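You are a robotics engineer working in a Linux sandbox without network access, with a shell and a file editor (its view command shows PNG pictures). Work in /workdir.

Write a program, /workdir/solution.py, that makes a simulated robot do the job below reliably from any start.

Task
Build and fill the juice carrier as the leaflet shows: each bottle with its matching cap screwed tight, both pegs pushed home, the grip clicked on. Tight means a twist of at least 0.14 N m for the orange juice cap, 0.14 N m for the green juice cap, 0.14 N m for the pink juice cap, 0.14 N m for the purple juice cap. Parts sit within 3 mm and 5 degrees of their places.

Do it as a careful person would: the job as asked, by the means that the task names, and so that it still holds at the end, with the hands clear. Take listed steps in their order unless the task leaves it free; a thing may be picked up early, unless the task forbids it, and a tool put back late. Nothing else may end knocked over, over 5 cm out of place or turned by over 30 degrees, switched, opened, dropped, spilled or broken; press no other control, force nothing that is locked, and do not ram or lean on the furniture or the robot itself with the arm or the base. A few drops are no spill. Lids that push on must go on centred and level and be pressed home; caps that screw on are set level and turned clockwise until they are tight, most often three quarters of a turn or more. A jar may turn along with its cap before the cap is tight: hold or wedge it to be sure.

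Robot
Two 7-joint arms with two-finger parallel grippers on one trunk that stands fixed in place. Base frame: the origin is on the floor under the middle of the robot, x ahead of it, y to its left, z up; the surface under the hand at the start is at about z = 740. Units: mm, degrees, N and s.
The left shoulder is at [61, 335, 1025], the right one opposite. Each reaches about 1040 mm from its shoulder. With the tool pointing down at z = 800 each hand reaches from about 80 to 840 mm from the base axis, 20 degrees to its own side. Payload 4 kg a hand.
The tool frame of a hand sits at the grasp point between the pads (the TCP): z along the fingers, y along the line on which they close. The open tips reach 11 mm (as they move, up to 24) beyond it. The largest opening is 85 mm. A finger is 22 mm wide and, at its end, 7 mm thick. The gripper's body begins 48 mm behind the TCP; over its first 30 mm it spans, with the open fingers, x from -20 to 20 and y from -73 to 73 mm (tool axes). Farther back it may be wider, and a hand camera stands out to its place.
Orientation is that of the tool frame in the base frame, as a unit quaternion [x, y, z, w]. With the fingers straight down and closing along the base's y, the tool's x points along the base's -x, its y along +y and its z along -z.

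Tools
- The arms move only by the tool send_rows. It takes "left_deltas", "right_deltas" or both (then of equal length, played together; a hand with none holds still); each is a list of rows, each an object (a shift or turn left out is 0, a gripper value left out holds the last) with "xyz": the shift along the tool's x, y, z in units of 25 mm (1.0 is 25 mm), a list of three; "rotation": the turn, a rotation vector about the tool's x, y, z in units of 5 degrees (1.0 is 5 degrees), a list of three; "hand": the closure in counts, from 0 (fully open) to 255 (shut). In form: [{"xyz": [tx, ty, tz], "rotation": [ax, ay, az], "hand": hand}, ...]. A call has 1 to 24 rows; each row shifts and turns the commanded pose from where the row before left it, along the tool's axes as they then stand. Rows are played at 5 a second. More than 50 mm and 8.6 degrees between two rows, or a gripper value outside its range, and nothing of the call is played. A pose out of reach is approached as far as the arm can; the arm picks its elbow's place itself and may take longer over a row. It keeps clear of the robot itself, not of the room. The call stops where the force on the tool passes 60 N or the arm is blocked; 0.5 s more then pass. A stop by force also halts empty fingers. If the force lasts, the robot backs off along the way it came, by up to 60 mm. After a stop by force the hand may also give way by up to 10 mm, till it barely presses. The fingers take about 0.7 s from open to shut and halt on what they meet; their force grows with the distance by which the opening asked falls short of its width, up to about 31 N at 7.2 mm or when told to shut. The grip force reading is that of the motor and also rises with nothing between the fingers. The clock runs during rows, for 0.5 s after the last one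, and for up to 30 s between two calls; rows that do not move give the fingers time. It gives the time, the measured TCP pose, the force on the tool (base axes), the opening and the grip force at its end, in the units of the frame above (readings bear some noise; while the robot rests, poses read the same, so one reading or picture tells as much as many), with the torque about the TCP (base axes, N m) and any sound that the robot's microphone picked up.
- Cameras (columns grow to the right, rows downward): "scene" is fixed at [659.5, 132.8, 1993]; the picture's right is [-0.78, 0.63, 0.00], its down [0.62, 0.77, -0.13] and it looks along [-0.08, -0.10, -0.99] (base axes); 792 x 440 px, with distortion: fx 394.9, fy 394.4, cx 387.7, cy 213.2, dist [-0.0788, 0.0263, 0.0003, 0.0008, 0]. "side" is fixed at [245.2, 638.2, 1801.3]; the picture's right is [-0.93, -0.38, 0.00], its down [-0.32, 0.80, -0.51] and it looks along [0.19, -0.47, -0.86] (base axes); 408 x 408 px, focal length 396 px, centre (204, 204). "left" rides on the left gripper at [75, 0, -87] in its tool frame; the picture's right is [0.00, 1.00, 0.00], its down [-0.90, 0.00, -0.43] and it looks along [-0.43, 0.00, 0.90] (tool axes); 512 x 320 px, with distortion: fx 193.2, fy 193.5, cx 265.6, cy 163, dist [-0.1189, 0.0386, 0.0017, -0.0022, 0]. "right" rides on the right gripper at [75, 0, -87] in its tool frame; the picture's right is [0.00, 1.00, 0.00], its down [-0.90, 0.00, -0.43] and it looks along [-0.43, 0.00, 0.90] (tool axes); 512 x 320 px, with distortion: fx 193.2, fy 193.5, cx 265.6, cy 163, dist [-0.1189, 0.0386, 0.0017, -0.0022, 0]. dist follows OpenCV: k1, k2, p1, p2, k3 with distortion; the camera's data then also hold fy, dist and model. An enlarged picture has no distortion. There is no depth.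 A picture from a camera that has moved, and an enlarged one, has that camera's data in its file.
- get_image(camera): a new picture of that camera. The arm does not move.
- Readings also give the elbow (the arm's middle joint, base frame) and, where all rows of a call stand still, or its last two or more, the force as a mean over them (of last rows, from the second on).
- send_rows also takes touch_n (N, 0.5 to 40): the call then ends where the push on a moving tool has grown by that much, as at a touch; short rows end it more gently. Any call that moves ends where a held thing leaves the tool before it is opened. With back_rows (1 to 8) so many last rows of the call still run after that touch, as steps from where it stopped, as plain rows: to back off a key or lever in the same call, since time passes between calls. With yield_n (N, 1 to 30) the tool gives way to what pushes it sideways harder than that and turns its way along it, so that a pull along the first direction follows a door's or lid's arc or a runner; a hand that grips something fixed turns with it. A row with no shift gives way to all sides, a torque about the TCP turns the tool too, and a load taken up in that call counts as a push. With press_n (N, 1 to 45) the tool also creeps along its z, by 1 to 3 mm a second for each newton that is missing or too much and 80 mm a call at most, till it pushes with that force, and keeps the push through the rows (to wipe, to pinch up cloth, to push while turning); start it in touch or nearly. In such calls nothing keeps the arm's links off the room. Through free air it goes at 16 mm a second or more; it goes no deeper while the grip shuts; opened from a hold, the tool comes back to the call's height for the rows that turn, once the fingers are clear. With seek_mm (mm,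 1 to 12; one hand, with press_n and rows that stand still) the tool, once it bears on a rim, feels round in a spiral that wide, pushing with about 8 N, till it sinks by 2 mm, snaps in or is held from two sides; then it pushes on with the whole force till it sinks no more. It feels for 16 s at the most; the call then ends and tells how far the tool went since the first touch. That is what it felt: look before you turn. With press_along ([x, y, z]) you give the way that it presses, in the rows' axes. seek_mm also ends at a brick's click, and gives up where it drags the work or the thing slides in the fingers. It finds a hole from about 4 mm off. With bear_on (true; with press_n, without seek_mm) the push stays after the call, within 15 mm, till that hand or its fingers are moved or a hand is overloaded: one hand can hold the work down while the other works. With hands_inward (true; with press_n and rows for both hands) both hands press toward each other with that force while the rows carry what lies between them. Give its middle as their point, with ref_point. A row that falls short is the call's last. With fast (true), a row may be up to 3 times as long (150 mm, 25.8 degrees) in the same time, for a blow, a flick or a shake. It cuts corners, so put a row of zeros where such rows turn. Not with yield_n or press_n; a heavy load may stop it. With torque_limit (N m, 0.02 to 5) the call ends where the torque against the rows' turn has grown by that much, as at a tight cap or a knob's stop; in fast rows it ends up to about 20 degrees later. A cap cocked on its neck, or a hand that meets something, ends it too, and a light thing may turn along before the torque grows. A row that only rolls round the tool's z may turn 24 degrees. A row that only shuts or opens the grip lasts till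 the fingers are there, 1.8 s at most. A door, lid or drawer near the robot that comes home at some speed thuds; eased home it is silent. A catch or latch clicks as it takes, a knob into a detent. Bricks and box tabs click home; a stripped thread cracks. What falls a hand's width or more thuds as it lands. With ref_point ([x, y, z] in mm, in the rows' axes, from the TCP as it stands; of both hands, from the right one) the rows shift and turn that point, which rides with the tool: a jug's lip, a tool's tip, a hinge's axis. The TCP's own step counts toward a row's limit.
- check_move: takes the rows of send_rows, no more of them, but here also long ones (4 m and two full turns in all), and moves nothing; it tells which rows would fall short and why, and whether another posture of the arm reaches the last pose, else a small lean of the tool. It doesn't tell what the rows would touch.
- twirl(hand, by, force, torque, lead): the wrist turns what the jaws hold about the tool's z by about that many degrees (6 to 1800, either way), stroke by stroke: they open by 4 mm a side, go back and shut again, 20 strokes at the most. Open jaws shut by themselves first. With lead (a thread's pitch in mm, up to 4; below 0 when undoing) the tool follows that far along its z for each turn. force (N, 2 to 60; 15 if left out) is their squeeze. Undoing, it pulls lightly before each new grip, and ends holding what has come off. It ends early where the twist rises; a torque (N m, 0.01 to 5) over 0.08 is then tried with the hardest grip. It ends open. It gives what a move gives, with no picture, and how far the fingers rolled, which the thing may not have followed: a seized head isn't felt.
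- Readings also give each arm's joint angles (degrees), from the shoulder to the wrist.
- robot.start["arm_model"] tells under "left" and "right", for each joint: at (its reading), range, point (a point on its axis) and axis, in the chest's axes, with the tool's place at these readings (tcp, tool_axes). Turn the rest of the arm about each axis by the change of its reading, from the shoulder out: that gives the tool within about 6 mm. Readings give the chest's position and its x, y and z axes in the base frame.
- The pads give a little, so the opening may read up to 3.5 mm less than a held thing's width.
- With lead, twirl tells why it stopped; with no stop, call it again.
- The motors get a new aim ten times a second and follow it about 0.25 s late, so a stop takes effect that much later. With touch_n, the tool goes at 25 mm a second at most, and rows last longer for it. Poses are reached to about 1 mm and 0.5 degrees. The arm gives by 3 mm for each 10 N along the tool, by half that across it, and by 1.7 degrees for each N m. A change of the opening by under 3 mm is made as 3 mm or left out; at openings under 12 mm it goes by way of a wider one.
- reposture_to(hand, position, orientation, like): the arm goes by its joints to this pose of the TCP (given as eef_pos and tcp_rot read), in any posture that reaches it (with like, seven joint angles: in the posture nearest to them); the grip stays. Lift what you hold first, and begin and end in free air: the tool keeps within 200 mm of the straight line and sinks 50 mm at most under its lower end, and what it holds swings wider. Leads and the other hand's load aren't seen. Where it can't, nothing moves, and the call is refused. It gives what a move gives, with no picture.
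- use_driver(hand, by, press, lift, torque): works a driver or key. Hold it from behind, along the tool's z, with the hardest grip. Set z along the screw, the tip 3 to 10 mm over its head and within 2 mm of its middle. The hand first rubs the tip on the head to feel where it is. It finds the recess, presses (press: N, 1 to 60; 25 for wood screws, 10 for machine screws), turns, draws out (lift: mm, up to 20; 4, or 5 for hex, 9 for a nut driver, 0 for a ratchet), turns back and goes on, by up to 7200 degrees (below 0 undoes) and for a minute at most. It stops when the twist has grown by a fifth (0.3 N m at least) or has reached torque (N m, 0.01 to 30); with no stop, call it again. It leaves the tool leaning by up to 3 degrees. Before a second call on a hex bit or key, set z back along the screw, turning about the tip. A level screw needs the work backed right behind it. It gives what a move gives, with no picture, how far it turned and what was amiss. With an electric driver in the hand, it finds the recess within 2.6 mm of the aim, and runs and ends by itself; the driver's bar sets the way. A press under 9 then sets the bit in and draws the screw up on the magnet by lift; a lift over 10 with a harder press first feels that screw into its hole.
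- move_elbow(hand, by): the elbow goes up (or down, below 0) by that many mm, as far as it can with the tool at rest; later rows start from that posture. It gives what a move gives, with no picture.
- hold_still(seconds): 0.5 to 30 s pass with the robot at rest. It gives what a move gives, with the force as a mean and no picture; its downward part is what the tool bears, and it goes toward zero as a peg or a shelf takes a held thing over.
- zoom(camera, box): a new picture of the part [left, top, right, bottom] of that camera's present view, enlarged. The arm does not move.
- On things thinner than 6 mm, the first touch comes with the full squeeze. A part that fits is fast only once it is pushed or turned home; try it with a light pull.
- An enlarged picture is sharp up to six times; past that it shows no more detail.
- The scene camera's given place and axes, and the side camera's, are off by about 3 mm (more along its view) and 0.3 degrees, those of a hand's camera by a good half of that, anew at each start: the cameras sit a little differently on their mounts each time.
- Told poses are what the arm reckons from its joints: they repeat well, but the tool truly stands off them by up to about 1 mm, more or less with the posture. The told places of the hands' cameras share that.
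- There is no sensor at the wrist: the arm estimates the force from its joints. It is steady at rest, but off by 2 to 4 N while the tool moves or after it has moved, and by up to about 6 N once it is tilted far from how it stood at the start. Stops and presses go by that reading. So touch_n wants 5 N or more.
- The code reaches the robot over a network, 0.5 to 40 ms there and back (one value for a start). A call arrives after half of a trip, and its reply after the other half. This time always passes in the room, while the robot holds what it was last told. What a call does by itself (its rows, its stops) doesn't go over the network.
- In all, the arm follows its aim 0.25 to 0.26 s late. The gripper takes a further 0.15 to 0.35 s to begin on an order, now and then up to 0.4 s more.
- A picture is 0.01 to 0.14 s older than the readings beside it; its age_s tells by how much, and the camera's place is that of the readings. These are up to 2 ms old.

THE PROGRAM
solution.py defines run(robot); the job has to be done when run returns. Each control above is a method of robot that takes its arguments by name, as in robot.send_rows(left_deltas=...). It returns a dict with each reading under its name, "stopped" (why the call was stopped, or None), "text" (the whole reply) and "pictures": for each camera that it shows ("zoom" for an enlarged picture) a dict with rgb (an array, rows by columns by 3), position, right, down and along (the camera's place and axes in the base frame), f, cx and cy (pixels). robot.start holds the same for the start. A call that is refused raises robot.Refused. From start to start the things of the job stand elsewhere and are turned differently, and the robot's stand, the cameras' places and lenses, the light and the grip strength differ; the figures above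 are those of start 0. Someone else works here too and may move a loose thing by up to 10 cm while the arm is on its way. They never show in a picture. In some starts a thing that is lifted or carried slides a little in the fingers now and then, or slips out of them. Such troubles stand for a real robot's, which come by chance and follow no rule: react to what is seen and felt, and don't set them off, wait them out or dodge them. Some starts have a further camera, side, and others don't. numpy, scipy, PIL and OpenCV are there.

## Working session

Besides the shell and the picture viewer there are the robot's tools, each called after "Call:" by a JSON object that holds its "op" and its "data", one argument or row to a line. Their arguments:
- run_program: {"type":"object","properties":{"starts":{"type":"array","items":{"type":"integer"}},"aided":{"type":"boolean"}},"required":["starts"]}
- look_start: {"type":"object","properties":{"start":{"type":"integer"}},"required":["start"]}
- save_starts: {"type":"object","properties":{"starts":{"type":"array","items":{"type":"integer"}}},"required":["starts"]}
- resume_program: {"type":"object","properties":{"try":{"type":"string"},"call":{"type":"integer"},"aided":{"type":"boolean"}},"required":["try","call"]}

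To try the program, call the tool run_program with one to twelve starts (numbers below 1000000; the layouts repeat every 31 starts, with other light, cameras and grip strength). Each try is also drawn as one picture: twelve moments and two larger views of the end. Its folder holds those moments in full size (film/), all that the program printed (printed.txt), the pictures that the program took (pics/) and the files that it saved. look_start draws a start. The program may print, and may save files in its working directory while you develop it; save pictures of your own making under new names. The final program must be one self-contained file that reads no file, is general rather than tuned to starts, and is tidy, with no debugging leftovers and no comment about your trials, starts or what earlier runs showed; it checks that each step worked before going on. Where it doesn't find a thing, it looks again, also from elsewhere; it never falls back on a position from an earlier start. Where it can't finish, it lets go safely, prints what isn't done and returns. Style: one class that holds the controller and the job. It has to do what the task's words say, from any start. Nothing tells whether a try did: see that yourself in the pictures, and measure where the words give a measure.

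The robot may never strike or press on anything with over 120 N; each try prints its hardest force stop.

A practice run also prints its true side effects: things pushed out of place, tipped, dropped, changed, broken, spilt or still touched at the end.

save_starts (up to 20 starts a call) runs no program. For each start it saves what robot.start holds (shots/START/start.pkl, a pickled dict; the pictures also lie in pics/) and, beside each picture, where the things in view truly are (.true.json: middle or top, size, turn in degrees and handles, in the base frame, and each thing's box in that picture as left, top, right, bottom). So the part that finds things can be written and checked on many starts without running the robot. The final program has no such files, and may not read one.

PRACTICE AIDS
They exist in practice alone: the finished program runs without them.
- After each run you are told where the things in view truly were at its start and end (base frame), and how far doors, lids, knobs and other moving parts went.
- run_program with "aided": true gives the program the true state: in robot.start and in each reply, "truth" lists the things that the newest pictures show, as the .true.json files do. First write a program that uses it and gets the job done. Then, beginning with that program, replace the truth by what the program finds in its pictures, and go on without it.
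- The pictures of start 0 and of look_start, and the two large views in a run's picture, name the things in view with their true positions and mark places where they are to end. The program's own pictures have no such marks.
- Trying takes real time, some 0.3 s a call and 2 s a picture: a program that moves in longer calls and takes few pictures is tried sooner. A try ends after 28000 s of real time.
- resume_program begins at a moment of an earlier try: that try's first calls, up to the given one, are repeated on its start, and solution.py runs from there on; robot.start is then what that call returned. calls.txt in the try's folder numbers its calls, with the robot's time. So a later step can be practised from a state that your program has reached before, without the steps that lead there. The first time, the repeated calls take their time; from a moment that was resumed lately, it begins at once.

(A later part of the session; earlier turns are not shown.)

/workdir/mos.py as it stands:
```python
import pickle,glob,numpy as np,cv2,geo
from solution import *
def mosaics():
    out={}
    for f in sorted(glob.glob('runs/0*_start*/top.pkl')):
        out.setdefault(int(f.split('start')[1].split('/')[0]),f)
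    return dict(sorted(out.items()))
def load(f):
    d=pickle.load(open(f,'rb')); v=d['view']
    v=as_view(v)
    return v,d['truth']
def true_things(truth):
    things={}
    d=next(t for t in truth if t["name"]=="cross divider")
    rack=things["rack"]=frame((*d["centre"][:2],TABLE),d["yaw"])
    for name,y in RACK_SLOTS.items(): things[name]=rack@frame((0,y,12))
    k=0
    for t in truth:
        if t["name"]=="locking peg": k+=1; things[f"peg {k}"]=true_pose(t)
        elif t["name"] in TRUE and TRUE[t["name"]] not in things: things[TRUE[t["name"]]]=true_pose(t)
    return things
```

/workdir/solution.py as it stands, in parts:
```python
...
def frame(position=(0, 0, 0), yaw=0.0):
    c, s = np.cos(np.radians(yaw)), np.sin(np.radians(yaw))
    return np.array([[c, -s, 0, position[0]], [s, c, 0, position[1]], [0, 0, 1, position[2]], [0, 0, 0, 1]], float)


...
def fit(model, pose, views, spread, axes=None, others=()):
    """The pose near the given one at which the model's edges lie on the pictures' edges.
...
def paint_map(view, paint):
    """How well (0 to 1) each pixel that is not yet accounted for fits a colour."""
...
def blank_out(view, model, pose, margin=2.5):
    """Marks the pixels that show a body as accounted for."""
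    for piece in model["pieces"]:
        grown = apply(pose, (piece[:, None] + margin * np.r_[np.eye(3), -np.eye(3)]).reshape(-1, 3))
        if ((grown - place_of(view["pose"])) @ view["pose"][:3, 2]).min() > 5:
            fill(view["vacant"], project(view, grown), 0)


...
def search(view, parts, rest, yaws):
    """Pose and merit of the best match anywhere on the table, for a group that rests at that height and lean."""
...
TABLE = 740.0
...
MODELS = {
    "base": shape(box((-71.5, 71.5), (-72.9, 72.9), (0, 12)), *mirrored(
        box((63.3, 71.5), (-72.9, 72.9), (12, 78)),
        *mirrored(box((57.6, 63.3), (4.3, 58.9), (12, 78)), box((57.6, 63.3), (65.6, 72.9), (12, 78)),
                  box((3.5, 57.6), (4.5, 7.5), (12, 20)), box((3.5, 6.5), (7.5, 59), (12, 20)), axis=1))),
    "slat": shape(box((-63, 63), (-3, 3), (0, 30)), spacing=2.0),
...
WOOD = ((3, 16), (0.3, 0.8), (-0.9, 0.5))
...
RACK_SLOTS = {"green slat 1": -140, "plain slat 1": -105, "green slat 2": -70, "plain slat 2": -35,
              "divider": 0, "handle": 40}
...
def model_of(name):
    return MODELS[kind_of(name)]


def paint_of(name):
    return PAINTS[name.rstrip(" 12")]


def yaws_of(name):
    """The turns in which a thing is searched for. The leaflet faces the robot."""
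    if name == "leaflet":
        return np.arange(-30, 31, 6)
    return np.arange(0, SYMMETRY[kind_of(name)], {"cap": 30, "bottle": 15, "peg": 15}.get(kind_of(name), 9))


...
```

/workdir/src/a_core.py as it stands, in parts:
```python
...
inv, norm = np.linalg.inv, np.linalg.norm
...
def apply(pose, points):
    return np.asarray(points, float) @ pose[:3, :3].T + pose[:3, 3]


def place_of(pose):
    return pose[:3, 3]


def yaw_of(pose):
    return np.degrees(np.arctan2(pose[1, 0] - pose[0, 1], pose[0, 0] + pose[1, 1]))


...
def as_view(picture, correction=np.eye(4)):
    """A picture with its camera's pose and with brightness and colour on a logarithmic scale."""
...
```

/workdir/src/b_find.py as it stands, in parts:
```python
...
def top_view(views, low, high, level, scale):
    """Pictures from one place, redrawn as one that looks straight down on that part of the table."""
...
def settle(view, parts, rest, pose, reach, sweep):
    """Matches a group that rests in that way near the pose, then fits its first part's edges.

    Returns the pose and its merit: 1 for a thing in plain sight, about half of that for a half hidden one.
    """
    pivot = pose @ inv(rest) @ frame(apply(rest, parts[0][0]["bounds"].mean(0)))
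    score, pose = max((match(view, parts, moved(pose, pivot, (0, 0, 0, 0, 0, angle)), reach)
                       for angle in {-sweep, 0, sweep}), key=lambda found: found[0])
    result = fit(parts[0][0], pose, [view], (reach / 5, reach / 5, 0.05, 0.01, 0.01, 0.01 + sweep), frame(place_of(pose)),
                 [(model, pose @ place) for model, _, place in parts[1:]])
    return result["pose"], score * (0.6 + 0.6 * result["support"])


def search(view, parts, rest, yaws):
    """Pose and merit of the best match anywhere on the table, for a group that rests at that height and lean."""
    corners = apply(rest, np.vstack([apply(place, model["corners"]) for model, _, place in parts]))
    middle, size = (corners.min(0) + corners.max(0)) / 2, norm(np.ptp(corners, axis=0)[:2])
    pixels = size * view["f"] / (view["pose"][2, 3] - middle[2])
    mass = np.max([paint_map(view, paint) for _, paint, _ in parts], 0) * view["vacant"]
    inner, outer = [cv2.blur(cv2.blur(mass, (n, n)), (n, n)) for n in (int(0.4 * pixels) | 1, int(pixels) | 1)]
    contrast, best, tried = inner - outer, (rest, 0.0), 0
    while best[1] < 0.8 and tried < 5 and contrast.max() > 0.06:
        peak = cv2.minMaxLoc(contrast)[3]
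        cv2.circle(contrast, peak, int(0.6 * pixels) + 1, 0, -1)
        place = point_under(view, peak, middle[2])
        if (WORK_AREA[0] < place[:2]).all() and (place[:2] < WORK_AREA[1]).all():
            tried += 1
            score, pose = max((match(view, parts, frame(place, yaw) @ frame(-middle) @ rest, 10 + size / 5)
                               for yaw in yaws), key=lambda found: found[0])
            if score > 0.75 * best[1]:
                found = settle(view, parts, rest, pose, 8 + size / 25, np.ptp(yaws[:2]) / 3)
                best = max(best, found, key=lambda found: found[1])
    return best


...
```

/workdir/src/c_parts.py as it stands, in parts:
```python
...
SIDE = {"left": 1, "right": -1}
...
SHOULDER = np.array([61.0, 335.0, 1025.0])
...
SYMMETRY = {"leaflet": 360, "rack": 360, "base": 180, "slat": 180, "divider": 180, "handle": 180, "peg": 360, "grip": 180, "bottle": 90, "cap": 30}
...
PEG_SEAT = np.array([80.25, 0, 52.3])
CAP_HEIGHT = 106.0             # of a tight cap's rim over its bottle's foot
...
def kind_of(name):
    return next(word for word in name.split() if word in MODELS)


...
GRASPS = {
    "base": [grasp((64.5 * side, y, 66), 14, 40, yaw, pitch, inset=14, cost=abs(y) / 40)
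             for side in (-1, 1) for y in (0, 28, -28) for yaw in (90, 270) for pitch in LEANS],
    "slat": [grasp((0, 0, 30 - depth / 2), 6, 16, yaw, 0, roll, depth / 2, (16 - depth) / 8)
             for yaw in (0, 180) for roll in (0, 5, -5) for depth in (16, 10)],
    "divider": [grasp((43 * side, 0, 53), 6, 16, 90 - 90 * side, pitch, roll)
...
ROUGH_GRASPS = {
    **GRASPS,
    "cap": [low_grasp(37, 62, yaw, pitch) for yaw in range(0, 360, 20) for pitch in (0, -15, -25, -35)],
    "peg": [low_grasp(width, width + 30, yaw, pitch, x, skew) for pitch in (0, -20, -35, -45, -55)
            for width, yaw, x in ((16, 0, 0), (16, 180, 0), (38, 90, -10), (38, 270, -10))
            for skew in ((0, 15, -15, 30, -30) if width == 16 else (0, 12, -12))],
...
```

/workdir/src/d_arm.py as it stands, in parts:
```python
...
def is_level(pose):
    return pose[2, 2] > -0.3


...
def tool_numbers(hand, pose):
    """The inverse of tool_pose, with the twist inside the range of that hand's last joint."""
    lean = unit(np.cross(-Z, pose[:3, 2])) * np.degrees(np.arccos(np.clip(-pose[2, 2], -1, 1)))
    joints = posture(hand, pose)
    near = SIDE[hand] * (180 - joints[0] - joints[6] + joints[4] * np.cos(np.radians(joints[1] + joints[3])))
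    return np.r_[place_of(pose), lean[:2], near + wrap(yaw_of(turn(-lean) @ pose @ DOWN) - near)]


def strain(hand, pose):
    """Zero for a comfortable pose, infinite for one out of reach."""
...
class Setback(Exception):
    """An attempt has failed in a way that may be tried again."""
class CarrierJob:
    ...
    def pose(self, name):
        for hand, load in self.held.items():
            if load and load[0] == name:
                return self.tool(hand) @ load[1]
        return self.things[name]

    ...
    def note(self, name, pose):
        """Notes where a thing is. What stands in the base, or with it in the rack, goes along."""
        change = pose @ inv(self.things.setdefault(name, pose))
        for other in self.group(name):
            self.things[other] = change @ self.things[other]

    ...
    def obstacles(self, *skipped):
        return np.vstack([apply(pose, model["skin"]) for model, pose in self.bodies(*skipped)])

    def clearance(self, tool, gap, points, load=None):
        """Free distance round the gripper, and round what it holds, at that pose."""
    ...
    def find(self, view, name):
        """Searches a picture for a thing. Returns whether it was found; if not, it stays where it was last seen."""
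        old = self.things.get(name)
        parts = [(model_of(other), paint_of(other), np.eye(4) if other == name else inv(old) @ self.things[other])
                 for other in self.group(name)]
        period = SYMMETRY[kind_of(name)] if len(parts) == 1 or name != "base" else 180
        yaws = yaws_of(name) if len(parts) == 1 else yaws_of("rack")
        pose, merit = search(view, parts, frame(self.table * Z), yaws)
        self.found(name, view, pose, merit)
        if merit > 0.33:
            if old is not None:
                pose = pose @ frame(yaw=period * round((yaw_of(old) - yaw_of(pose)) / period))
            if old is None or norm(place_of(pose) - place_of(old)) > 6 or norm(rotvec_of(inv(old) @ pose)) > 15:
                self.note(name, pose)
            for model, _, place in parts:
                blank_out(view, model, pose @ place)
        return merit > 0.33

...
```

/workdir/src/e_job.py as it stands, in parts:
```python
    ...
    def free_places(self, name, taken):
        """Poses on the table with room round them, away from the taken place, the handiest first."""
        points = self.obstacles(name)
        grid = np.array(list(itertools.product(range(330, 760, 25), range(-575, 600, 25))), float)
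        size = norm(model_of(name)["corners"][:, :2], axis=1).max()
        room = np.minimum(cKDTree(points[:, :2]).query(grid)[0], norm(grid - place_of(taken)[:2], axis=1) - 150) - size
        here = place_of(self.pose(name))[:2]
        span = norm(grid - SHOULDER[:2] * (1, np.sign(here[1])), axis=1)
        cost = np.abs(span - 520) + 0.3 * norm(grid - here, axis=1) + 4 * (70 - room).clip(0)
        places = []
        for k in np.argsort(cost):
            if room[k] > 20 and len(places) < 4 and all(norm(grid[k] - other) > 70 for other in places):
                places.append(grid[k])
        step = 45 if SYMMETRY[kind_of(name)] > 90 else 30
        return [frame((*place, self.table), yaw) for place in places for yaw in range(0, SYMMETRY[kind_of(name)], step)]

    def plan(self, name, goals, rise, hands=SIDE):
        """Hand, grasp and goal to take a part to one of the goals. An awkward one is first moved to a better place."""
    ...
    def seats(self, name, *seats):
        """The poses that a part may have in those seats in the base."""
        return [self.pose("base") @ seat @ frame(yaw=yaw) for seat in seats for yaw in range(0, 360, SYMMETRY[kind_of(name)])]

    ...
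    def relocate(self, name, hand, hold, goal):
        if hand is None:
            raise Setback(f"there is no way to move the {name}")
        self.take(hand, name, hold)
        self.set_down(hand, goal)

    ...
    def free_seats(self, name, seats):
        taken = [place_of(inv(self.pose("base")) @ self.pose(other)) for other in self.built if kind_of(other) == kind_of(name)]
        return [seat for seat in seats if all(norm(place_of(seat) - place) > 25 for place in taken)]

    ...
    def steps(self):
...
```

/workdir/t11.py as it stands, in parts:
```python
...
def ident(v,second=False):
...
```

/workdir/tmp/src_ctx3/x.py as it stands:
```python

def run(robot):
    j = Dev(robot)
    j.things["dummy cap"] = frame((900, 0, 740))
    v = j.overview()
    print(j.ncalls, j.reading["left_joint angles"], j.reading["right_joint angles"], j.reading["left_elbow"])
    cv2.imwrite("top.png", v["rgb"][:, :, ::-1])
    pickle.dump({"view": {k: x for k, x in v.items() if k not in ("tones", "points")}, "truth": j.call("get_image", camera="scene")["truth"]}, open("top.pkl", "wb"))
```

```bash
        self.inspect(hand, "grip", frame(80 * Z) @ pusher, 2, 2)
        pusher = frame(place_of(self.pose("grip") @ frame(20 * Z))) @ frame(place_of(pusher) * Z - place_of(self.pose("grip") @ frame(20 * Z)) * Z - place_of(pusher)) @ pusher
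        self.slide(hand, frame(6 * Z) @ pusher, gap=0)
        for depth in np.arange(0, 42, 3):
            self.call("send_rows", **{f"{hand}_deltas": rows_along(self.aim[hand], [frame(-depth * Z) @ pusher])})
            self.aim[hand] = frame(-depth * Z) @ pusher
            if self.reading["stopped"] or self.force(hand)[2] > (25 if self.sounds else 50):
                break
        self.slide(hand, frame(70 * Z) @ pusher, 15)
        if not self.sounds:
            raise Setback("the grip did not click")

    # -------------------------------------------------------------- the job

    def recover(self):
        """After a setback: puts back what is held and draws the hands back."""
        for hand in SIDE:
            self.reset_aim(hand)
            if self.held[hand]:
                name = self.held[hand][0]
                self.set_down(hand, self.origin)
                if name in RACK_SLOTS and self.origin[2, 3] > self.table + 6:
                    self.racked.append(name)
            elif self.aim[hand][2, 3] < self.table + 220:
                self.slide(hand, within_reach(hand, self.aim[hand] @ frame(-50 * Z)), 20)

    def steps(self):
        return [("base", self.place_base),
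                *[(f"{colour} slat {k}", self.fit_slat) for colour in ("plain", "green") for k in (1, 2)],
                ("divider", self.fit_divider),
                *[(f"{colour} bottle", self.fit_bottle) for colour in CELLS],
                *[(f"{colour} cap", self.fit_cap) for colour in CELLS],
                ("handle", self.fit_handle), ("peg 1", self.start_peg), ("peg 2", self.start_peg),
                ("base", self.press_pegs), ("grip", self.fit_grip), ("grip", self.click_grip)]
E
sed -i 's/from scipy.spatial import ConvexHull/from scipy.spatial import ConvexHull, cKDTree/' src/a_core.py
./build.sh dev.py x.py
cat > t11.py <<'E'
# false-match margins on mosaics, and detection on the raw start pictures
from mos import *
import sys
def ident(v,second=False):
    out={}
    for name in KIT:
        if name in RACK_SLOTS: continue
        group={name:np.eye(4)}
        if name=='rack': group.update({n:frame((0,y,12)) for n,y in RACK_SLOTS.items()})
        parts=[(model_of(n),paint_of(n),p) for n,p in group.items()]
        pose,m=search(v,parts,frame(TABLE*Z),yaws_of(name)); out[name]=[pose,m,parts]
        if m>0.33:
            for mo,_,p in parts: blank_out(v,mo,pose@p)
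    if second:
        for name,o in out.items(): o.append(search(v,o[2],frame(TABLE*Z),yaws_of(name))[1])
    return out
if __name__=='__main__':
  L={}
  for s,f in mosaics().items():
    v,truth=load(f); out=ident(v,True); L[s]={n:o[0] for n,o in out.items()}
    print(s,' '.join(f"{n[:2]}{n.split()[-1][0]} {o[1]:.2f}/{o[3]:.2f}" for n,o in out.items()), place_of(out['leaflet'][0]).round(), round(yaw_of(out['leaflet'][0])))
  pickle.dump(L,open('tmp/layouts.pkl','wb'))
E
python3 t11.py
```

```text
ok 1.3
1 lel 0.78/0.18 bab 1.07/0.00 rar 0.65/0.00 puc 1.02/0.00 pic 1.11/0.00 orc 0.91/0.00 grc 1.12/0.00 pub 0.93/0.00 pib 0.89/0.00 orb 0.89/0.00 grb 0.80/0.00 pe1 0.94/0.00 pe2 0.83/0.00 grg 0.70/0.58 [ 888. -140.  740.] 2
2 lel 0.56/0.17 bab 1.10/0.00 rar 0.71/0.00 puc 1.08/0.00 pic 1.08/0.00 orc 0.92/0.00 grc 0.98/0.00 pub 0.76/0.00 pib 0.98/0.00 orb 0.95/0.00 grb 0.93/0.00 pe1 1.00/0.00 pe2 0.91/0.00 grg 0.80/0.62 [831.  -3. 740.] 0
3 lel 0.53/0.00 bab 1.14/0.00 rar 0.82/0.00 puc 1.08/0.00 pic 1.08/0.00 orc 0.88/0.00 grc 1.00/0.00 pub 0.68/0.00 pib 0.95/0.00 orb 0.81/0.00 grb 0.96/0.00 pe1 0.97/0.00 pe2 0.82/0.00 grg 0.85/0.57 [865.  14. 740.] -1
4 lel 0.50/0.24 bab 1.14/0.00 rar 0.67/0.00 puc 1.15/0.00 pic 1.17/0.00 orc 0.89/0.00 grc 1.16/0.00 pub 0.65/0.00 pib 0.93/0.00 orb 0.92/0.00 grb 0.78/0.00 pe1 0.94/0.00 pe2 0.93/0.00 grg 0.84/0.50 [856. -69. 740.] 2
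5 lel 0.61/0.00 bab 1.09/0.00 rar 0.71/0.00 puc 1.05/0.00 pic 1.09/0.00 orc 0.83/0.00 grc 0.92/0.00 pub 0.62/0.00 pib 0.94/0.00 orb 0.94/0.00 grb 0.75/0.00 pe1 0.94/0.00 pe2 0.89/0.00 grg 0.89/0.54 [ 836. -228.  740.] 6
6 lel 0.60/0.00 bab 1.17/0.00 rar 0.80/0.00 puc 1.06/0.00 pic 1.08/0.00 orc 0.91/0.00 grc 1.05/0.00 pub 0.73/0.00 pib 1.06/0.00 orb 0.89/0.00 grb 0.88/0.00 pe1 0.91/0.00 pe2 0.96/0.00 grg 1.07/0.31 [ 894. -125.  740.] -3
7 lel 0.44/0.00 bab 1.12/0.00 rar 0.79/0.00 puc 1.09/0.00 pic 1.08/0.00 orc 0.81/0.00 grc 0.99/0.00 pub 0.78/0.00 pib 0.92/0.00 orb 0.89/0.00 grb 0.82/0.00 pe1 0.91/0.00 pe2 1.02/0.00 grg 1.10/0.38 [ 821. -104.  740.] 3
8 lel 0.49/0.00 bab 1.12/0.00 rar 0.81/0.00 puc 1.04/0.00 pic 1.02/0.00 orc 0.90/0.00 grc 1.15/0.00 pub 0.66/0.00 pib 0.98/0.00 orb 0.84/0.00 grb 0.90/0.00 pe1 0.91/0.43 pe2 0.92/0.43 grg 0.86/0.47 [ 813. -130.  740.] 6
9 lel 0.48/0.00 bab 1.05/0.00 rar 0.73/0.00 puc 1.13/0.00 pic 1.11/0.00 orc 0.83/0.00 grc 1.01/0.00 pub 0.62/0.00 pib 0.92/0.00 orb 0.87/0.00 grb 0.84/0.00 pe1 0.93/0.00 pe2 0.86/0.00 grg 1.04/0.42 [829. -13. 740.] -3
10 lel 0.60/0.17 bab 1.11/0.00 rar 0.68/0.00 puc 1.09/0.00 pic 1.12/0.00 orc 0.89/0.00 grc 1.05/0.00 pub 0.70/0.00 pib 0.88/0.00 orb 0.73/0.00 grb 0.83/0.00 pe1 1.02/0.00 pe2 0.93/0.00 grg 0.81/0.44 [ 907. -222.  740.] 3
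11 lel 0.58/0.00 bab 1.07/0.00 rar 0.83/0.00 puc 0.98/0.00 pic 1.07/0.00 orc 0.79/0.00 grc 0.90/0.00 pub 0.56/0.00 pib 0.96/0.00 orb 0.65/0.00 grb 0.80/0.00 pe1 0.98/0.15 pe2 0.97/0.15 grg 1.06/0.36 [ 858. -157.  740.] 2
12 lel 0.67/0.06 bab 1.12/0.00 rar 0.76/0.00 puc 1.10/0.00 pic 1.06/0.00 orc 0.81/0.00 grc 0.99/0.00 pub 0.73/0.00 pib 0.85/0.00 orb 0.83/0.00 grb 0.97/0.00 pe1 0.88/0.00 pe2 0.97/0.00 grg 1.11/0.16 [ 730. -136.  740.] -8
```

```bash
cd /workdir; cat > t12.py <<'E'
from mos import *
import solution as S
L=pickle.load(open('tmp/layouts.pkl','rb'))
def q(v,n,p):
    r=fit(model_of(n),p,[v],(1,1,.05,.01,.01,1)); return f"{r['support']:.2f},{2*r['matches'][0][4].mean():.2f}"
for s,f in mosaics().items():
    v,truth=load(f); paint_map(v,WOOD)
    for n,p in L[s].items():
        blank_out(v,model_of(n),p)
        if n=='rack':
            for b,y in RACK_SLOTS.items(): blank_out(v,model_of(b),p@frame((0,y,12)))
    parts=[(MODELS['grip'],paint_of('grip'),np.eye(4))]; line=[]
    for k in range(3):
        p,m=search(v,parts,frame(TABLE*Z),yaws_of('grip'))
        if m>0.1: line.append(f"{m:.2f}:{q(v,'grip',p)}"); blank_out(v,MODELS['grip'],p)
    print(s,'true',q(v,'grip',L[s]['grip']),'false',line,[n[:2]+q(v,n,L[s][n]) for n in ('leaflet','rack','base','purple bottle','peg 2')])
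E
python3 t12.py
```

```text
1 true 0.79,0.24 false ['0.58:0.35,0.15', '0.42:0.34,0.17', '0.29:0.30,0.16'] ['le0.96,0.50', 'ra0.47,0.16', 'ba0.83,0.36', 'pu0.82,0.31', 'pe1.00,0.43']
2 true 0.93,0.43 false ['0.62:0.44,0.16', '0.48:0.31,0.18', '0.37:0.31,0.20'] ['le0.62,0.35', 'ra0.42,0.15', 'ba0.86,0.35', 'pu0.82,0.32', 'pe0.93,0.43']
3 true 0.99,0.46 false ['0.57:0.30,0.22', '0.36:0.30,0.15', '0.21:0.23,0.05'] ['le0.75,0.44', 'ra0.61,0.22', 'ba0.96,0.58', 'pu0.83,0.33', 'pe0.72,0.31']
4 true 0.69,0.25 false ['0.50:0.49,0.18', '0.20:0.28,0.16', '0.16:0.22,0.05'] ['le0.71,0.43', 'ra0.39,0.15', 'ba0.94,0.39', 'pu0.66,0.20', 'pe0.90,0.32']
5 true 0.90,0.39 false ['0.54:0.44,0.30', '0.51:0.47,0.19', '0.46:0.30,0.09'] ['le0.60,0.34', 'ra0.49,0.18', 'ba0.84,0.36', 'pu0.73,0.25', 'pe0.88,0.36']
6 true 0.87,0.47 false ['0.31:0.39,0.12', '0.19:0.32,0.14', '0.13:0.12,0.02'] ['le0.71,0.45', 'ra0.50,0.20', 'ba0.98,0.38', 'pu0.83,0.27', 'pe0.89,0.37']
7 true 1.00,0.53 false ['0.38:0.30,0.16', '0.37:0.47,0.19', '0.30:0.31,0.09'] ['le0.67,0.44', 'ra0.43,0.15', 'ba0.89,0.38', 'pu0.83,0.29', 'pe1.00,0.45']
8 true 0.70,0.31 false ['0.47:0.38,0.18', '0.47:0.35,0.18', '0.19:0.12,0.02'] ['le0.71,0.45', 'ra0.50,0.15', 'ba0.91,0.33', 'pu0.70,0.21', 'pe0.95,0.44']
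9 true 0.85,0.40 false ['0.42:0.33,0.20', '0.35:0.21,0.14', '0.51:0.37,0.14'] ['le0.64,0.25', 'ra0.49,0.16', 'ba0.79,0.27', 'pu0.79,0.30', 'pe0.90,0.43']
10 true 0.87,0.39 false ['0.44:0.29,0.04', '0.28:0.52,0.24', '0.17:0.09,0.01'] ['le0.63,0.39', 'ra0.39,0.14', 'ba0.89,0.40', 'pu0.71,0.26', 'pe0.90,0.44']
11 true 0.91,0.45 false ['0.36:0.38,0.16', '0.31:0.16,0.02', '0.29:0.29,0.05'] ['le0.61,0.35', 'ra0.50,0.13', 'ba0.81,0.29', 'pu0.72,0.22', 'pe0.99,0.38']
12 true 1.00,0.54 false ['0.16:0.39,0.19', '0.16:0.37,0.15'] ['le0.93,0.56', 'ra0.46,0.14', 'ba0.92,0.43', 'pu0.81,0.26', 'pe0.90,0.43']
```

```bash
cd /workdir; sed -i 's/score \* (0.6 + 0.6 \* result\["support"\])/score * (0.1 + 1.1 * result["support"])/; s/best\[1\] < 0.8 and tried/best[1] < 0.7 and tried/' src/b_find.py
python3 - <<'E'
d=open('src/d_arm.py').read()
d=d.replace('''        if merit > 0.33:
            if old''','''        sure = merit > (0.45 if name == "grip" else 0.25)       # shadows have the grip's colour
        if sure:
            if old''').replace("return merit > 0.33","return sure")
open('src/d_arm.py','w').write(d)
E
./build.sh dev.py x.py
cat > t13.py <<'E'
from mos import *
from t11 import ident
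L=pickle.load(open('tmp/layouts.pkl','rb'))
for s in [0,13,14,15,16,17,18]:
    st=pickle.load(open(f'shots/{s}/start.pkl','rb'))
    v=top_view([as_view(st['pictures']['scene'])],(200,-800),(1250,800),TABLE,1.25)
    out=ident(v); th=true_things(json_truth(s)) if False else None
    import json
    tr=json.load(open(glob.glob(f'shots/{s}/pics/*scene.true.json')[0])); tr=tr if isinstance(tr,list) else tr.get('things',tr)
    try: th=true_things(tr)
    except StopIteration: th={}
    print(s,' '.join(f"{n[:2]}{n.split()[-1][0]} {o[1]:.2f}"+(f"/{min(norm(place_of(th[k])-place_of(o[0])) for k in th if k.rstrip(' 12')==n.rstrip(' 12')):.0f}" if n in th else '') for n,o in out.items()),[place_of(out[n][0])[:2].round().tolist() for n in ('purple cap','grip','leaflet')])
    L[s]={n:(th[n] if n in th else o[0]) for n,o in out.items() if n in th or o[1]>0.3}
pickle.dump(L,open('tmp/layouts_all.pkl','wb'))
E
python3 t13.py
cat > dry.py <<'E'
import sys,time
from mos import *
L=pickle.load(open('tmp/layouts_all.pkl','rb'))
class Dry(CarrierJob):
    def __init__(s,lay):
        s.table=TABLE; s.things=dict(lay); s.racked=list(RACK_SLOTS); s.built=[]; s.held={h:None for h in SIDE}; s.log=[]
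        for b,y in RACK_SLOTS.items(): s.things[b]=lay['rack']@frame((0,y,12))
        s.mount_error={'left':1}; s.aim={h:np.eye(4) for h in SIDE}
    def survey(s,w): pass
    def calibrate(s,h): pass
    def choose(s,*a,**k):
        r=super().choose(*a,**k); s.last=r; return r
    def relocate(s,name,hand,hold,goal):
        if hand is None: raise Setback('no way to move '+name)
        s.log.append(f"<{name} {hand[0]} {s.last[0]:.0f} {place_of(s.things[name])[:2].round().astype(int).tolist()}>{place_of(goal)[:2].astype(int).tolist()}>"); s.things[name]=goal
    def do(s,name,goals,rise):
        hand,hold,goal=s.plan(name,goals,rise)
        s.log.append(f"{name[:2]}{name.split()[-1][0]}:{hand[0]}{s.last[0]:.0f}"+('L' if is_level(goal@hold['pose']) else ''))
        s.things[name]=goal; s.built.append(name); s.racked=[n for n in s.racked if n!=name]
    def insert(s,name,seats,mouths,aside,hands=SIDE,lift=25): s.do(name,s.seats(name,*seats),mouths[0]+8)
    def inspect(s,hand,name,tool,*a): s.log.append(f"push:{hand[0]}{strain(hand,tool@frame(85*Z)):.0f}"); s.tl=tool
    def slide(s,hand,goal,*a,**k): 
        if k.get('touch_n'): s.tl=goal
        return True
    def tool(s,hand): return s.tl
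    def fit_cap(s,name):
        b=name.replace('cap','bottle'); s.do(name,[s.pose(b)@frame(CAP_HEIGHT*Z,y) for y in range(0,360,30)],20)
        p=s.pose('base'); s.note('base',p@frame(yaw=-4.5))
    def start_peg(s,name):
        s.do(name,s.seats(name,*s.free_seats(name,[frame(yaw=side)@frame(PEG_SEAT+10*X) for side in (0,180)])),20)
    def press_pegs(s,_): pass
    def click_grip(s,_): pass
    def fit_grip(s,name): s.do(name,s.seats(name,frame(183*Z)),30)
if __name__=='__main__':
  for k in ([int(a) for a in sys.argv[1:]] or sorted(L)):
    j=Dry(L[k]); t=time.time()
    for name,step in j.steps():
        if name not in j.things: j.log.append('?'+name); continue
        try: step(name)
        except Setback as e: j.log.append(f"!!{e}!!"); del j.things[name]; j.racked=[n for n in j.racked if n!=name]
    print(k,' '.join(j.log),f"{time.time()-t:.0f}s",flush=True)
E
python3 dry.py
```

```text
ok 0.7
0 lel 0.62 bab 0.77/5 rar 0.46/4 puc 0.85 pic 1.03/4 orc 0.61/7 grc 0.77/5 pub 0.33/5 pib 0.65/4 orb 0.44/3 grb 0.57/5 pe1 0.66/5 pe2 0.45/5 grg 0.84 [[469.0, -317.0], [654.0, 139.0], [793.0, -134.0]]
13 lel 0.52 bab 0.89/4 rar 0.44/6 puc 0.79 pic 1.06/4 orc 0.36/3 grc 0.61/3 pub 0.42/3 pib 0.72/3 orb 0.54/4 grb 0.47/4 pe1 0.71/4 pe2 0.68/5 grg 0.68 [[524.0, -407.0], [896.0, 86.0], [829.0, -191.0]]
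14 lel 0.56 bab 0.94/1 rar 0.43/3 puc 0.98 pic 1.15/2 orc 0.60/4 grc 0.70/1 pub 0.30/1 pib 0.72/3 orb 0.49/2 grb 0.96/3 pe1 0.67/4 pe2 0.67/3 grg 0.38 [[637.0, -159.0], [443.0, -140.0], [792.0, -85.0]]
15 lel 0.43 bab 1.05/2 rar 0.42/5 puc 0.91 pic 1.02/4 orc 0.76/4 grc 0.93/3 pub 0.49/5 pib 0.75/4 orb 0.17/6 grb 0.65/4 pe1 0.70/1 pe2 0.67/3 grg 0.89 [[524.0, -333.0], [731.0, 436.0], [860.0, 104.0]]
16 lel 0.54 bab 1.11/8 rar 0.45/10 puc 1.09 pic 1.06/9 orc 0.73/9 grc 1.04/10 pub 0.57/9 pib 0.82/8 orb 0.60/7 grb 0.66/9 pe1 0.76/9 pe2 0.71/9 grg 0.69 [[439.0, -55.0], [447.0, 604.0], [841.0, 35.0]]
17 lel 0.54 bab 0.67/2 rar 0.41/3 puc 0.97 pic 1.16/0 orc 0.84/1 grc 0.88/2 pub 0.64/1 pib 0.74/2 orb 0.40/3 grb 0.63/3 pe1 0.46/3 pe2 0.40/3 grg 0.76 [[748.0, -258.0], [826.0, 246.0], [823.0, -56.0]]
18 lel 0.53 bab 0.86/12 rar 0.50/8 puc 0.93 pic 1.09/12 orc 0.71/10 grc 0.96/11 pub 0.34/13 pib 0.58/11 orb 0.62/11 grb 0.85/11 pe1 0.72/12 pe2 0.69/12 grg 0.43 [[708.0, -135.0], [301.0, 121.0], [886.0, 44.0]]
0 <base l 0 [422, -170]>[480, -60]> pl1:l1 pl2:l4 gr1:l0 gr2:l0 push:l2 did:l2 pub:r0 pib:r0 orb:l0 grb:l0 puc:r0 pic:r0 orc:r0 grc:r0 hah:l0L pe1:l1 <peg 2 l 0 [521, 269]>[530, 175]> pe2:r2 grg:l0 3s
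1 <base l 0 [598, 33]>[460, 0]> pl1:l1 pl2:l4 gr1:l0 gr2:l0 push:r0 did:l2 pub:r1 pib:r0 orb:r0 grb:r0 puc:r0 pic:r0 orc:r0 <green cap r 1 [804, -157]>[580, -275]> grc:r0 hah:l1L <peg 1 l 0 [648, 339]>[580, 400]> pe1:l1 <peg 2 l 5 [428, 109]>[580, 400]> pe2:l1 grg:r0 8s
2 <base l 0 [706, 108]>[400, 0]> pl1:l1 pl2:l4 gr1:l0 gr2:l0 push:r0 did:l1 pub:r0 pib:r0 orb:r0 grb:l0 puc:r0 pic:l0 orc:r0 grc:r0 hah:l1 <peg 1 l 2 [782, 474]>[555, 500]> pe1:l1 pe2:r1 grg:l1 3s
3 <orange bottle l 0 [557, -53]>[330, 150]> <base l 0 [641, 118]>[540, 20]> pl1:l1 pl2:l4 gr1:l0 gr2:l0 push:l1 did:l1 pub:r0 pib:r0 orb:l0 grb:l0 puc:r0 pic:r0 <orange cap r 0 [734, -75]>[580, -225]> orc:r0 grc:l0 hah:l0L pe1:l3 pe2:l3 grg:l1 4s
4 <base l 0 [619, 48]>[440, 20]> pl1:l1 pl2:l4 gr1:l0 gr2:l0 push:r0 did:l1 pub:r0 pib:l1 orb:r0 grb:l0 puc:l0 pic:r0 orc:r1 grc:r0 hah:r1L pe1:l1 <peg 2 l 4 [819, 333]>[580, 425]> pe2:l1 grg:l0 3s
5 <base l 0 [496, -42]>[440, -40]> pl1:l1 pl2:l4 gr1:l0 gr2:l0 push:r0 did:r1 pub:r0 pib:l0 orb:l0 grb:r0 puc:r0 pic:r0 orc:r0 grc:r0 hah:l0L pe1:r2 <peg 2 l 5 [942, 111]>[580, 375]> pe2:l1 grg:l0 3s
6 <base l 0 [519, -15]>[440, 0]> pl1:l1 pl2:l4 gr1:l0 gr2:l0 push:l0 did:r1 pub:r0 pib:l0 orb:l0 grb:r0 puc:r0 pic:r1 <orange cap r 0 [785, -329]>[580, -300]> orc:r0 <green cap r 1 [823, -403]>[580, -375]> grc:r0 hah:l1L <peg 1 l 2 [871, 304]>[530, 575]> pe1:l1 pe2:l2 grg:l0 5s
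7 <green cap l 0 [437, 34]>[555, 500]> <base l 0 [687, 67]>[440, 0]> pl1:l1 pl2:l4 gr1:l0 gr2:l0 push:l0 did:l1 pub:r0 pib:r0 orb:r0 grb:r0 puc:r1 pic:r0 orc:r0 grc:l0 hah:r1L pe1:l1 pe2:l1 grg:l0 3s
8 <base l 0 [509, -52]>[460, -20]> pl1:l1 pl2:l4 gr1:l0 gr2:l0 push:r0 did:l1 pub:r0 pib:r0 orb:r0 grb:r0 puc:r0 pic:r0 orc:r0 grc:r0 hah:l0L pe1:l1 pe2:l2 grg:l0 2s
9 <pink cap l 0 [473, 19]>[555, 475]> <orange bottle l 0 [380, 30]>[330, -225]> <base l 0 [599, 108]>[440, 0]> pl1:l1 pl2:l4 gr1:l0 gr2:l0 push:l3 did:l2 pub:r0 pib:r0 orb:l0 grb:r0 puc:r0 pic:l0 orc:l0 grc:r0 hah:l1L <peg 1 l 0 [658, 446]>[555, 500]> pe1:l1 pe2:l1 grg:l0 5s
10 <orange bottle l 0 [457, -14]>[330, 225]> <base r 0 [758, -129]>[440, 0]> pl1:l1 pl2:l4 gr1:l0 gr2:l0 push:r0 did:l1 pub:r0 pib:r0 orb:r0 grb:r0 puc:r0 pic:r0 orc:r0 grc:r1 hah:r1L pe1:l1 pe2:r4 !!there is no way to take the grip!! ?grip 3s
11 <orange bottle l 0 [555, 30]>[580, 425]> <base l 0 [697, 39]>[420, 40]> pl1:l1 pl2:l4 gr1:l0 gr2:l0 push:l1 did:l2 pub:l0 pib:r1 orb:l0 grb:r0 puc:r0 pic:r0 orc:r0 grc:r0 hah:r1L pe1:l1 <peg 2 l 0 [480, 161]>[580, 425]> pe2:l1 grg:l0 4s
12 <base l 0 [527, 7]>[440, 0]> pl1:l1 pl2:l4 gr1:l0 gr2:l0 push:r0 did:l1 pub:r0 pib:r0 orb:r0 grb:l0 puc:r0 pic:r0 orc:r0 grc:r0 hah:r1L pe1:l6 pe2:r1 grg:l0 2s
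13 <purple bottle l 0 [430, -14]>[330, 225]> <base l 0 [602, -43]>[440, 0]> pl1:l1 pl2:l4 gr1:l0 gr2:l0 push:r0 did:l1 pub:r0 pib:r0 orb:r0 grb:r0 puc:r0 pic:r0 orc:r0 <green cap r 2 [842, -491]>[580, -400]> grc:r0 hah:r1L <peg 1 l 0 [503, 425]>[580, 400]> pe1:l1 <peg 2 l 1 [802, 364]>[580, 375]> pe2:l1 grg:l5 5s
14 <base l 0 [497, 28]>[440, 20]> pl1:l1 pl2:l4 gr1:l0 gr2:l0 push:l0 did:l1 pub:r0 pib:l0 orb:r0 grb:r0 puc:r0 pic:r0 orc:r0 grc:r0 hah:r1L <peg 1 l 2 [820, 251]>[580, 450]> pe1:l1 pe2:l1 grg:l0 3s
15 <base l 0 [573, 87]>[420, 40]> pl1:l1 pl2:l4 gr1:l0 gr2:l0 push:l0 did:l1 pub:r0 pib:l0 orb:l0 grb:r0 puc:r0 pic:r0 orc:r1 grc:r0 hah:r1L <peg 1 l 0 [668, 434]>[555, 500]> pe1:l1 <peg 2 l 0 [526, 377]>[580, 425]> pe2:l1 grg:l0 3s
16 <purple cap r 0 [439, -55]>[580, -425]> <base l 0 [648, 142]>[440, 0]> pl1:l1 pl2:l4 gr1:l0 gr2:l0 push:l1 did:l1 pub:r0 pib:r0 orb:l0 grb:r0 puc:r0 pic:r0 orc:l0 <green cap r 0 [769, -173]>[580, -275]> grc:r0 hah:l1L pe1:l2 pe2:l1 grg:l0 4s
17 <base l 0 [483, 37]>[440, 0]> pl1:l1 pl2:l4 gr1:l0 gr2:l0 push:l4 did:l1 pub:r0 pib:r0 orb:r0 grb:l0 puc:r0 pic:r0 orc:r0 grc:l0 hah:l1L pe1:l1 pe2:l1 grg:l0 3s
18 <base l 0 [550, 34]>[440, 0]> pl1:l1 pl2:l4 gr1:l0 gr2:l0 push:r0 did:l1 pub:r0 pib:r0 orb:r1 grb:l0 puc:r0 pic:r0 orc:r0 grc:r0 hah:l1 <peg 1 l 2 [842, 423]>[555, 500]> pe1:l1 pe2:l1 grg:r0 3s
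```

```bash
cd /workdir; cat > t14.py <<'E'
from dry import *
j=Dry(L[10])
for name,step in j.steps()[:-2]: step(name)
print(place_of(j.pose('grip')),yaw_of(j.pose('grip')),place_of(j.pose('rack')),place_of(j.pose('leaflet')))
pts=j.obstacles('grip')
for h in ROUGH_GRASPS['grip']:
    t=j.pose('grip')@h['pick']; s=strain('left',t)
    if s<np.inf: print(h['width'],round(h['cost'],1),round(s,1),round(strain('left',frame(25*Z)@t),1),tool_numbers('left',t).round(),[round(j.clearance(t@frame(-b*Z),h['opening'],pts),1) for b in (0,20,45,85)])
pl=j.free_places('grip',j.pose('base')); print([place_of(p)[:2] for p in pl[::4]],[round(j.choose('grip',p,j.seats('grip',frame(183*Z)),GRASPS['grip'],30)[0],1) for p in pl])
E
python3 t14.py
```

```text
[887.62532066 154.91049675 739.99995778] 78.0552302119258 [716.39182812 120.02069061 740.00019452] [ 906.59560056 -221.67908704  739.99990116]
[array([580., 300.]), array([580., 375.]), array([580., 450.]), array([655., 300.])] [np.float64(0.0), np.float64(0.0), np.float64(0.0), np.float64(0.0), np.float64(0.0), np.float64(0.0), np.float64(0.0), np.float64(0.0), np.float64(0.0), np.float64(0.0), np.float64(0.0), np.float64(0.0), np.float64(0.0), np.float64(0.0), np.float64(0.0), np.float64(0.0)]
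```

```bash
cd /workdir; sed -i 's/for pitch in (0, -15, -25, -35)\]/for pitch in (0, 12, 24, 36)]/; s/for pitch in (0, -20, -35, -45, -55)/for pitch in (0, 20, -20, 35, 45, 55)/' src/c_parts.py; sed -i 's/+ 0.3 \* norm(grid - here, axis=1)/+ 0.6 * norm(grid - here, axis=1)/' src/e_job.py; ./build.sh dev.py x.py; python3 dry.py | grep -o '^[0-9]* \|<[^>]*>[^>]*>\|!![^!]*!!\|[a-z0-9]*:[lr][4-9]' | grep -v pl2 | tr '\n' ' ' | sed 's/ \([0-9]*\)  /\n\1 /g'
cat > t15.py <<'E'
from dry import *
# random stress of far / awkward small things
rng=np.random.default_rng(1)
for kind,lo,hi in (('peg 1',(700,80),(960,600)),('grip',(700,80),(960,620)),('green cap',(700,-620),(870,60)),('green bottle',(700,-620),(870,120))):
    bad=[];n=0
    for i in range(60):
        k=list(L)[i%len(L)]; j=Dry(L[k]); j.things['base']=frame((440,0,TABLE),90)
        p=frame((*rng.uniform(lo,hi),TABLE),rng.uniform(0,360))
        d=norm(place_of(p)[:2]-SHOULDER[:2]*(1,1 if kind in('peg 1','grip') else -1))
        if d>930 or cKDTree(j.obstacles(kind)[:,:2]).query(apply(p,model_of(kind)['corners'])[:,:2])[0].min()<35: continue
        j.things[kind]=p; n+=1
        c=j.choose(kind,p,[q@frame(yaw=y) for q in j.free_places(kind,j.pose('base')) for y in range(0,360,SYMMETRY[kind_of(kind)])][:48],ROUGH_GRASPS[kind_of(kind)])[0]
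        if c>12: bad.append((k,*place_of(p)[:2].round().tolist(),round(d),round(yaw_of(p)),round(float(min(c,99)))))
    print(kind,n,bad)
E
echo; python3 t15.py
```

```text
ok 0.7
0  <base l 0 [422, -170]>[480, -60]> <peg 2 l 0 [521, 269]>[530, 175]>
1 <base l 0 [598, 33]>[460, 0]> <green cap r 1 [804, -157]>[580, -225]> <peg 1 l 0 [648, 339]>[580, 400]> <peg 2 r 5 [428, 109]>[505, 250]>
2 <base l 0 [706, 108]>[400, 0]> <peg 1 l 0 [782, 474]>[555, 500]>
3 <orange bottle l 0 [557, -53]>[330, 150]> <base l 0 [641, 118]>[540, 20]> <orange cap r 0 [734, -75]>[580, -225]>
4 <base l 0 [619, 48]>[440, 20]> <peg 2 l 0 [819, 333]>[580, 425]>
5 <base l 0 [496, -42]>[440, -40]> <peg 2 l 6 [942, 111]>[580, 425]>
6 <base l 0 [519, -15]>[440, 0]> <orange cap r 0 [785, -329]>[580, -325]> <green cap r 1 [823, -403]>[580, -375]> <peg 1 l 1 [871, 304]>[655, 450]>
7 <green cap l 0 [437, 34]>[480, 225]> <base l 0 [687, 67]>[440, 0]>
8 <base l 0 [509, -52]>[460, -20]>
9 <pink cap l 0 [473, 19]>[330, -225]> <orange bottle l 0 [380, 30]>[555, 500]> <base l 0 [599, 108]>[440, 0]> <peg 1 l 0 [658, 446]>[580, 475]>
10 <orange bottle l 0 [457, -14]>[330, 225]> <base r 0 [758, -129]>[440, 0]> pe2:r4 <grip l 2 [888, 155]>[655, 300]>
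11 <orange bottle l 0 [555, 30]>[530, 250]> <base l 0 [697, 39]>[420, 40]> <peg 2 l 0 [480, 161]>[505, 275]>
12 <base l 0 [527, 7]>[440, 0]> pe1:l6
13 <purple bottle l 0 [430, -14]>[330, 225]> <base l 0 [602, -43]>[440, 0]> <green cap r 1 [842, -491]>[630, -475]> <peg 1 l 0 [503, 425]>[555, 450]> <peg 2 l 0 [802, 364]>[580, 375]> grg:l5
14 <base l 0 [497, 28]>[440, 20]> <peg 1 l 0 [820, 251]>[580, 450]>
15 <base l 0 [573, 87]>[420, 40]> <peg 1 l 0 [668, 434]>[555, 500]> <peg 2 l 0 [526, 377]>[555, 400]>
16 <purple cap r 0 [439, -55]>[505, -300]> <base l 0 [648, 142]>[440, 0]> <green cap r 0 [769, -173]>[580, -225]>
17 <base l 0 [483, 37]>[440, 0]> push:l4
18 <base l 0 [550, 34]>[440, 0]> <peg 1 l 1 [842, 423]>[580, 475]> 
peg 1 36 [(3, 915.0, 293.0, 855, -162, 99), (6, 818.0, 150.0, 779, 145, 99), (9, 879.0, 340.0, 818, 28, 99)]
grip 31 [(1, 895.0, 319.0, 834, 75, 99), (17, 840.0, 324.0, 779, -15, 99), (9, 930.0, 251.0, 873, 8, 99), (0, 927.0, 306.0, 867, 30, 99), (17, 836.0, 339.0, 775, -165, 99), (3, 862.0, 349.0, 801, 13, 99)]
green cap 20 []
green bottle 23 []
```

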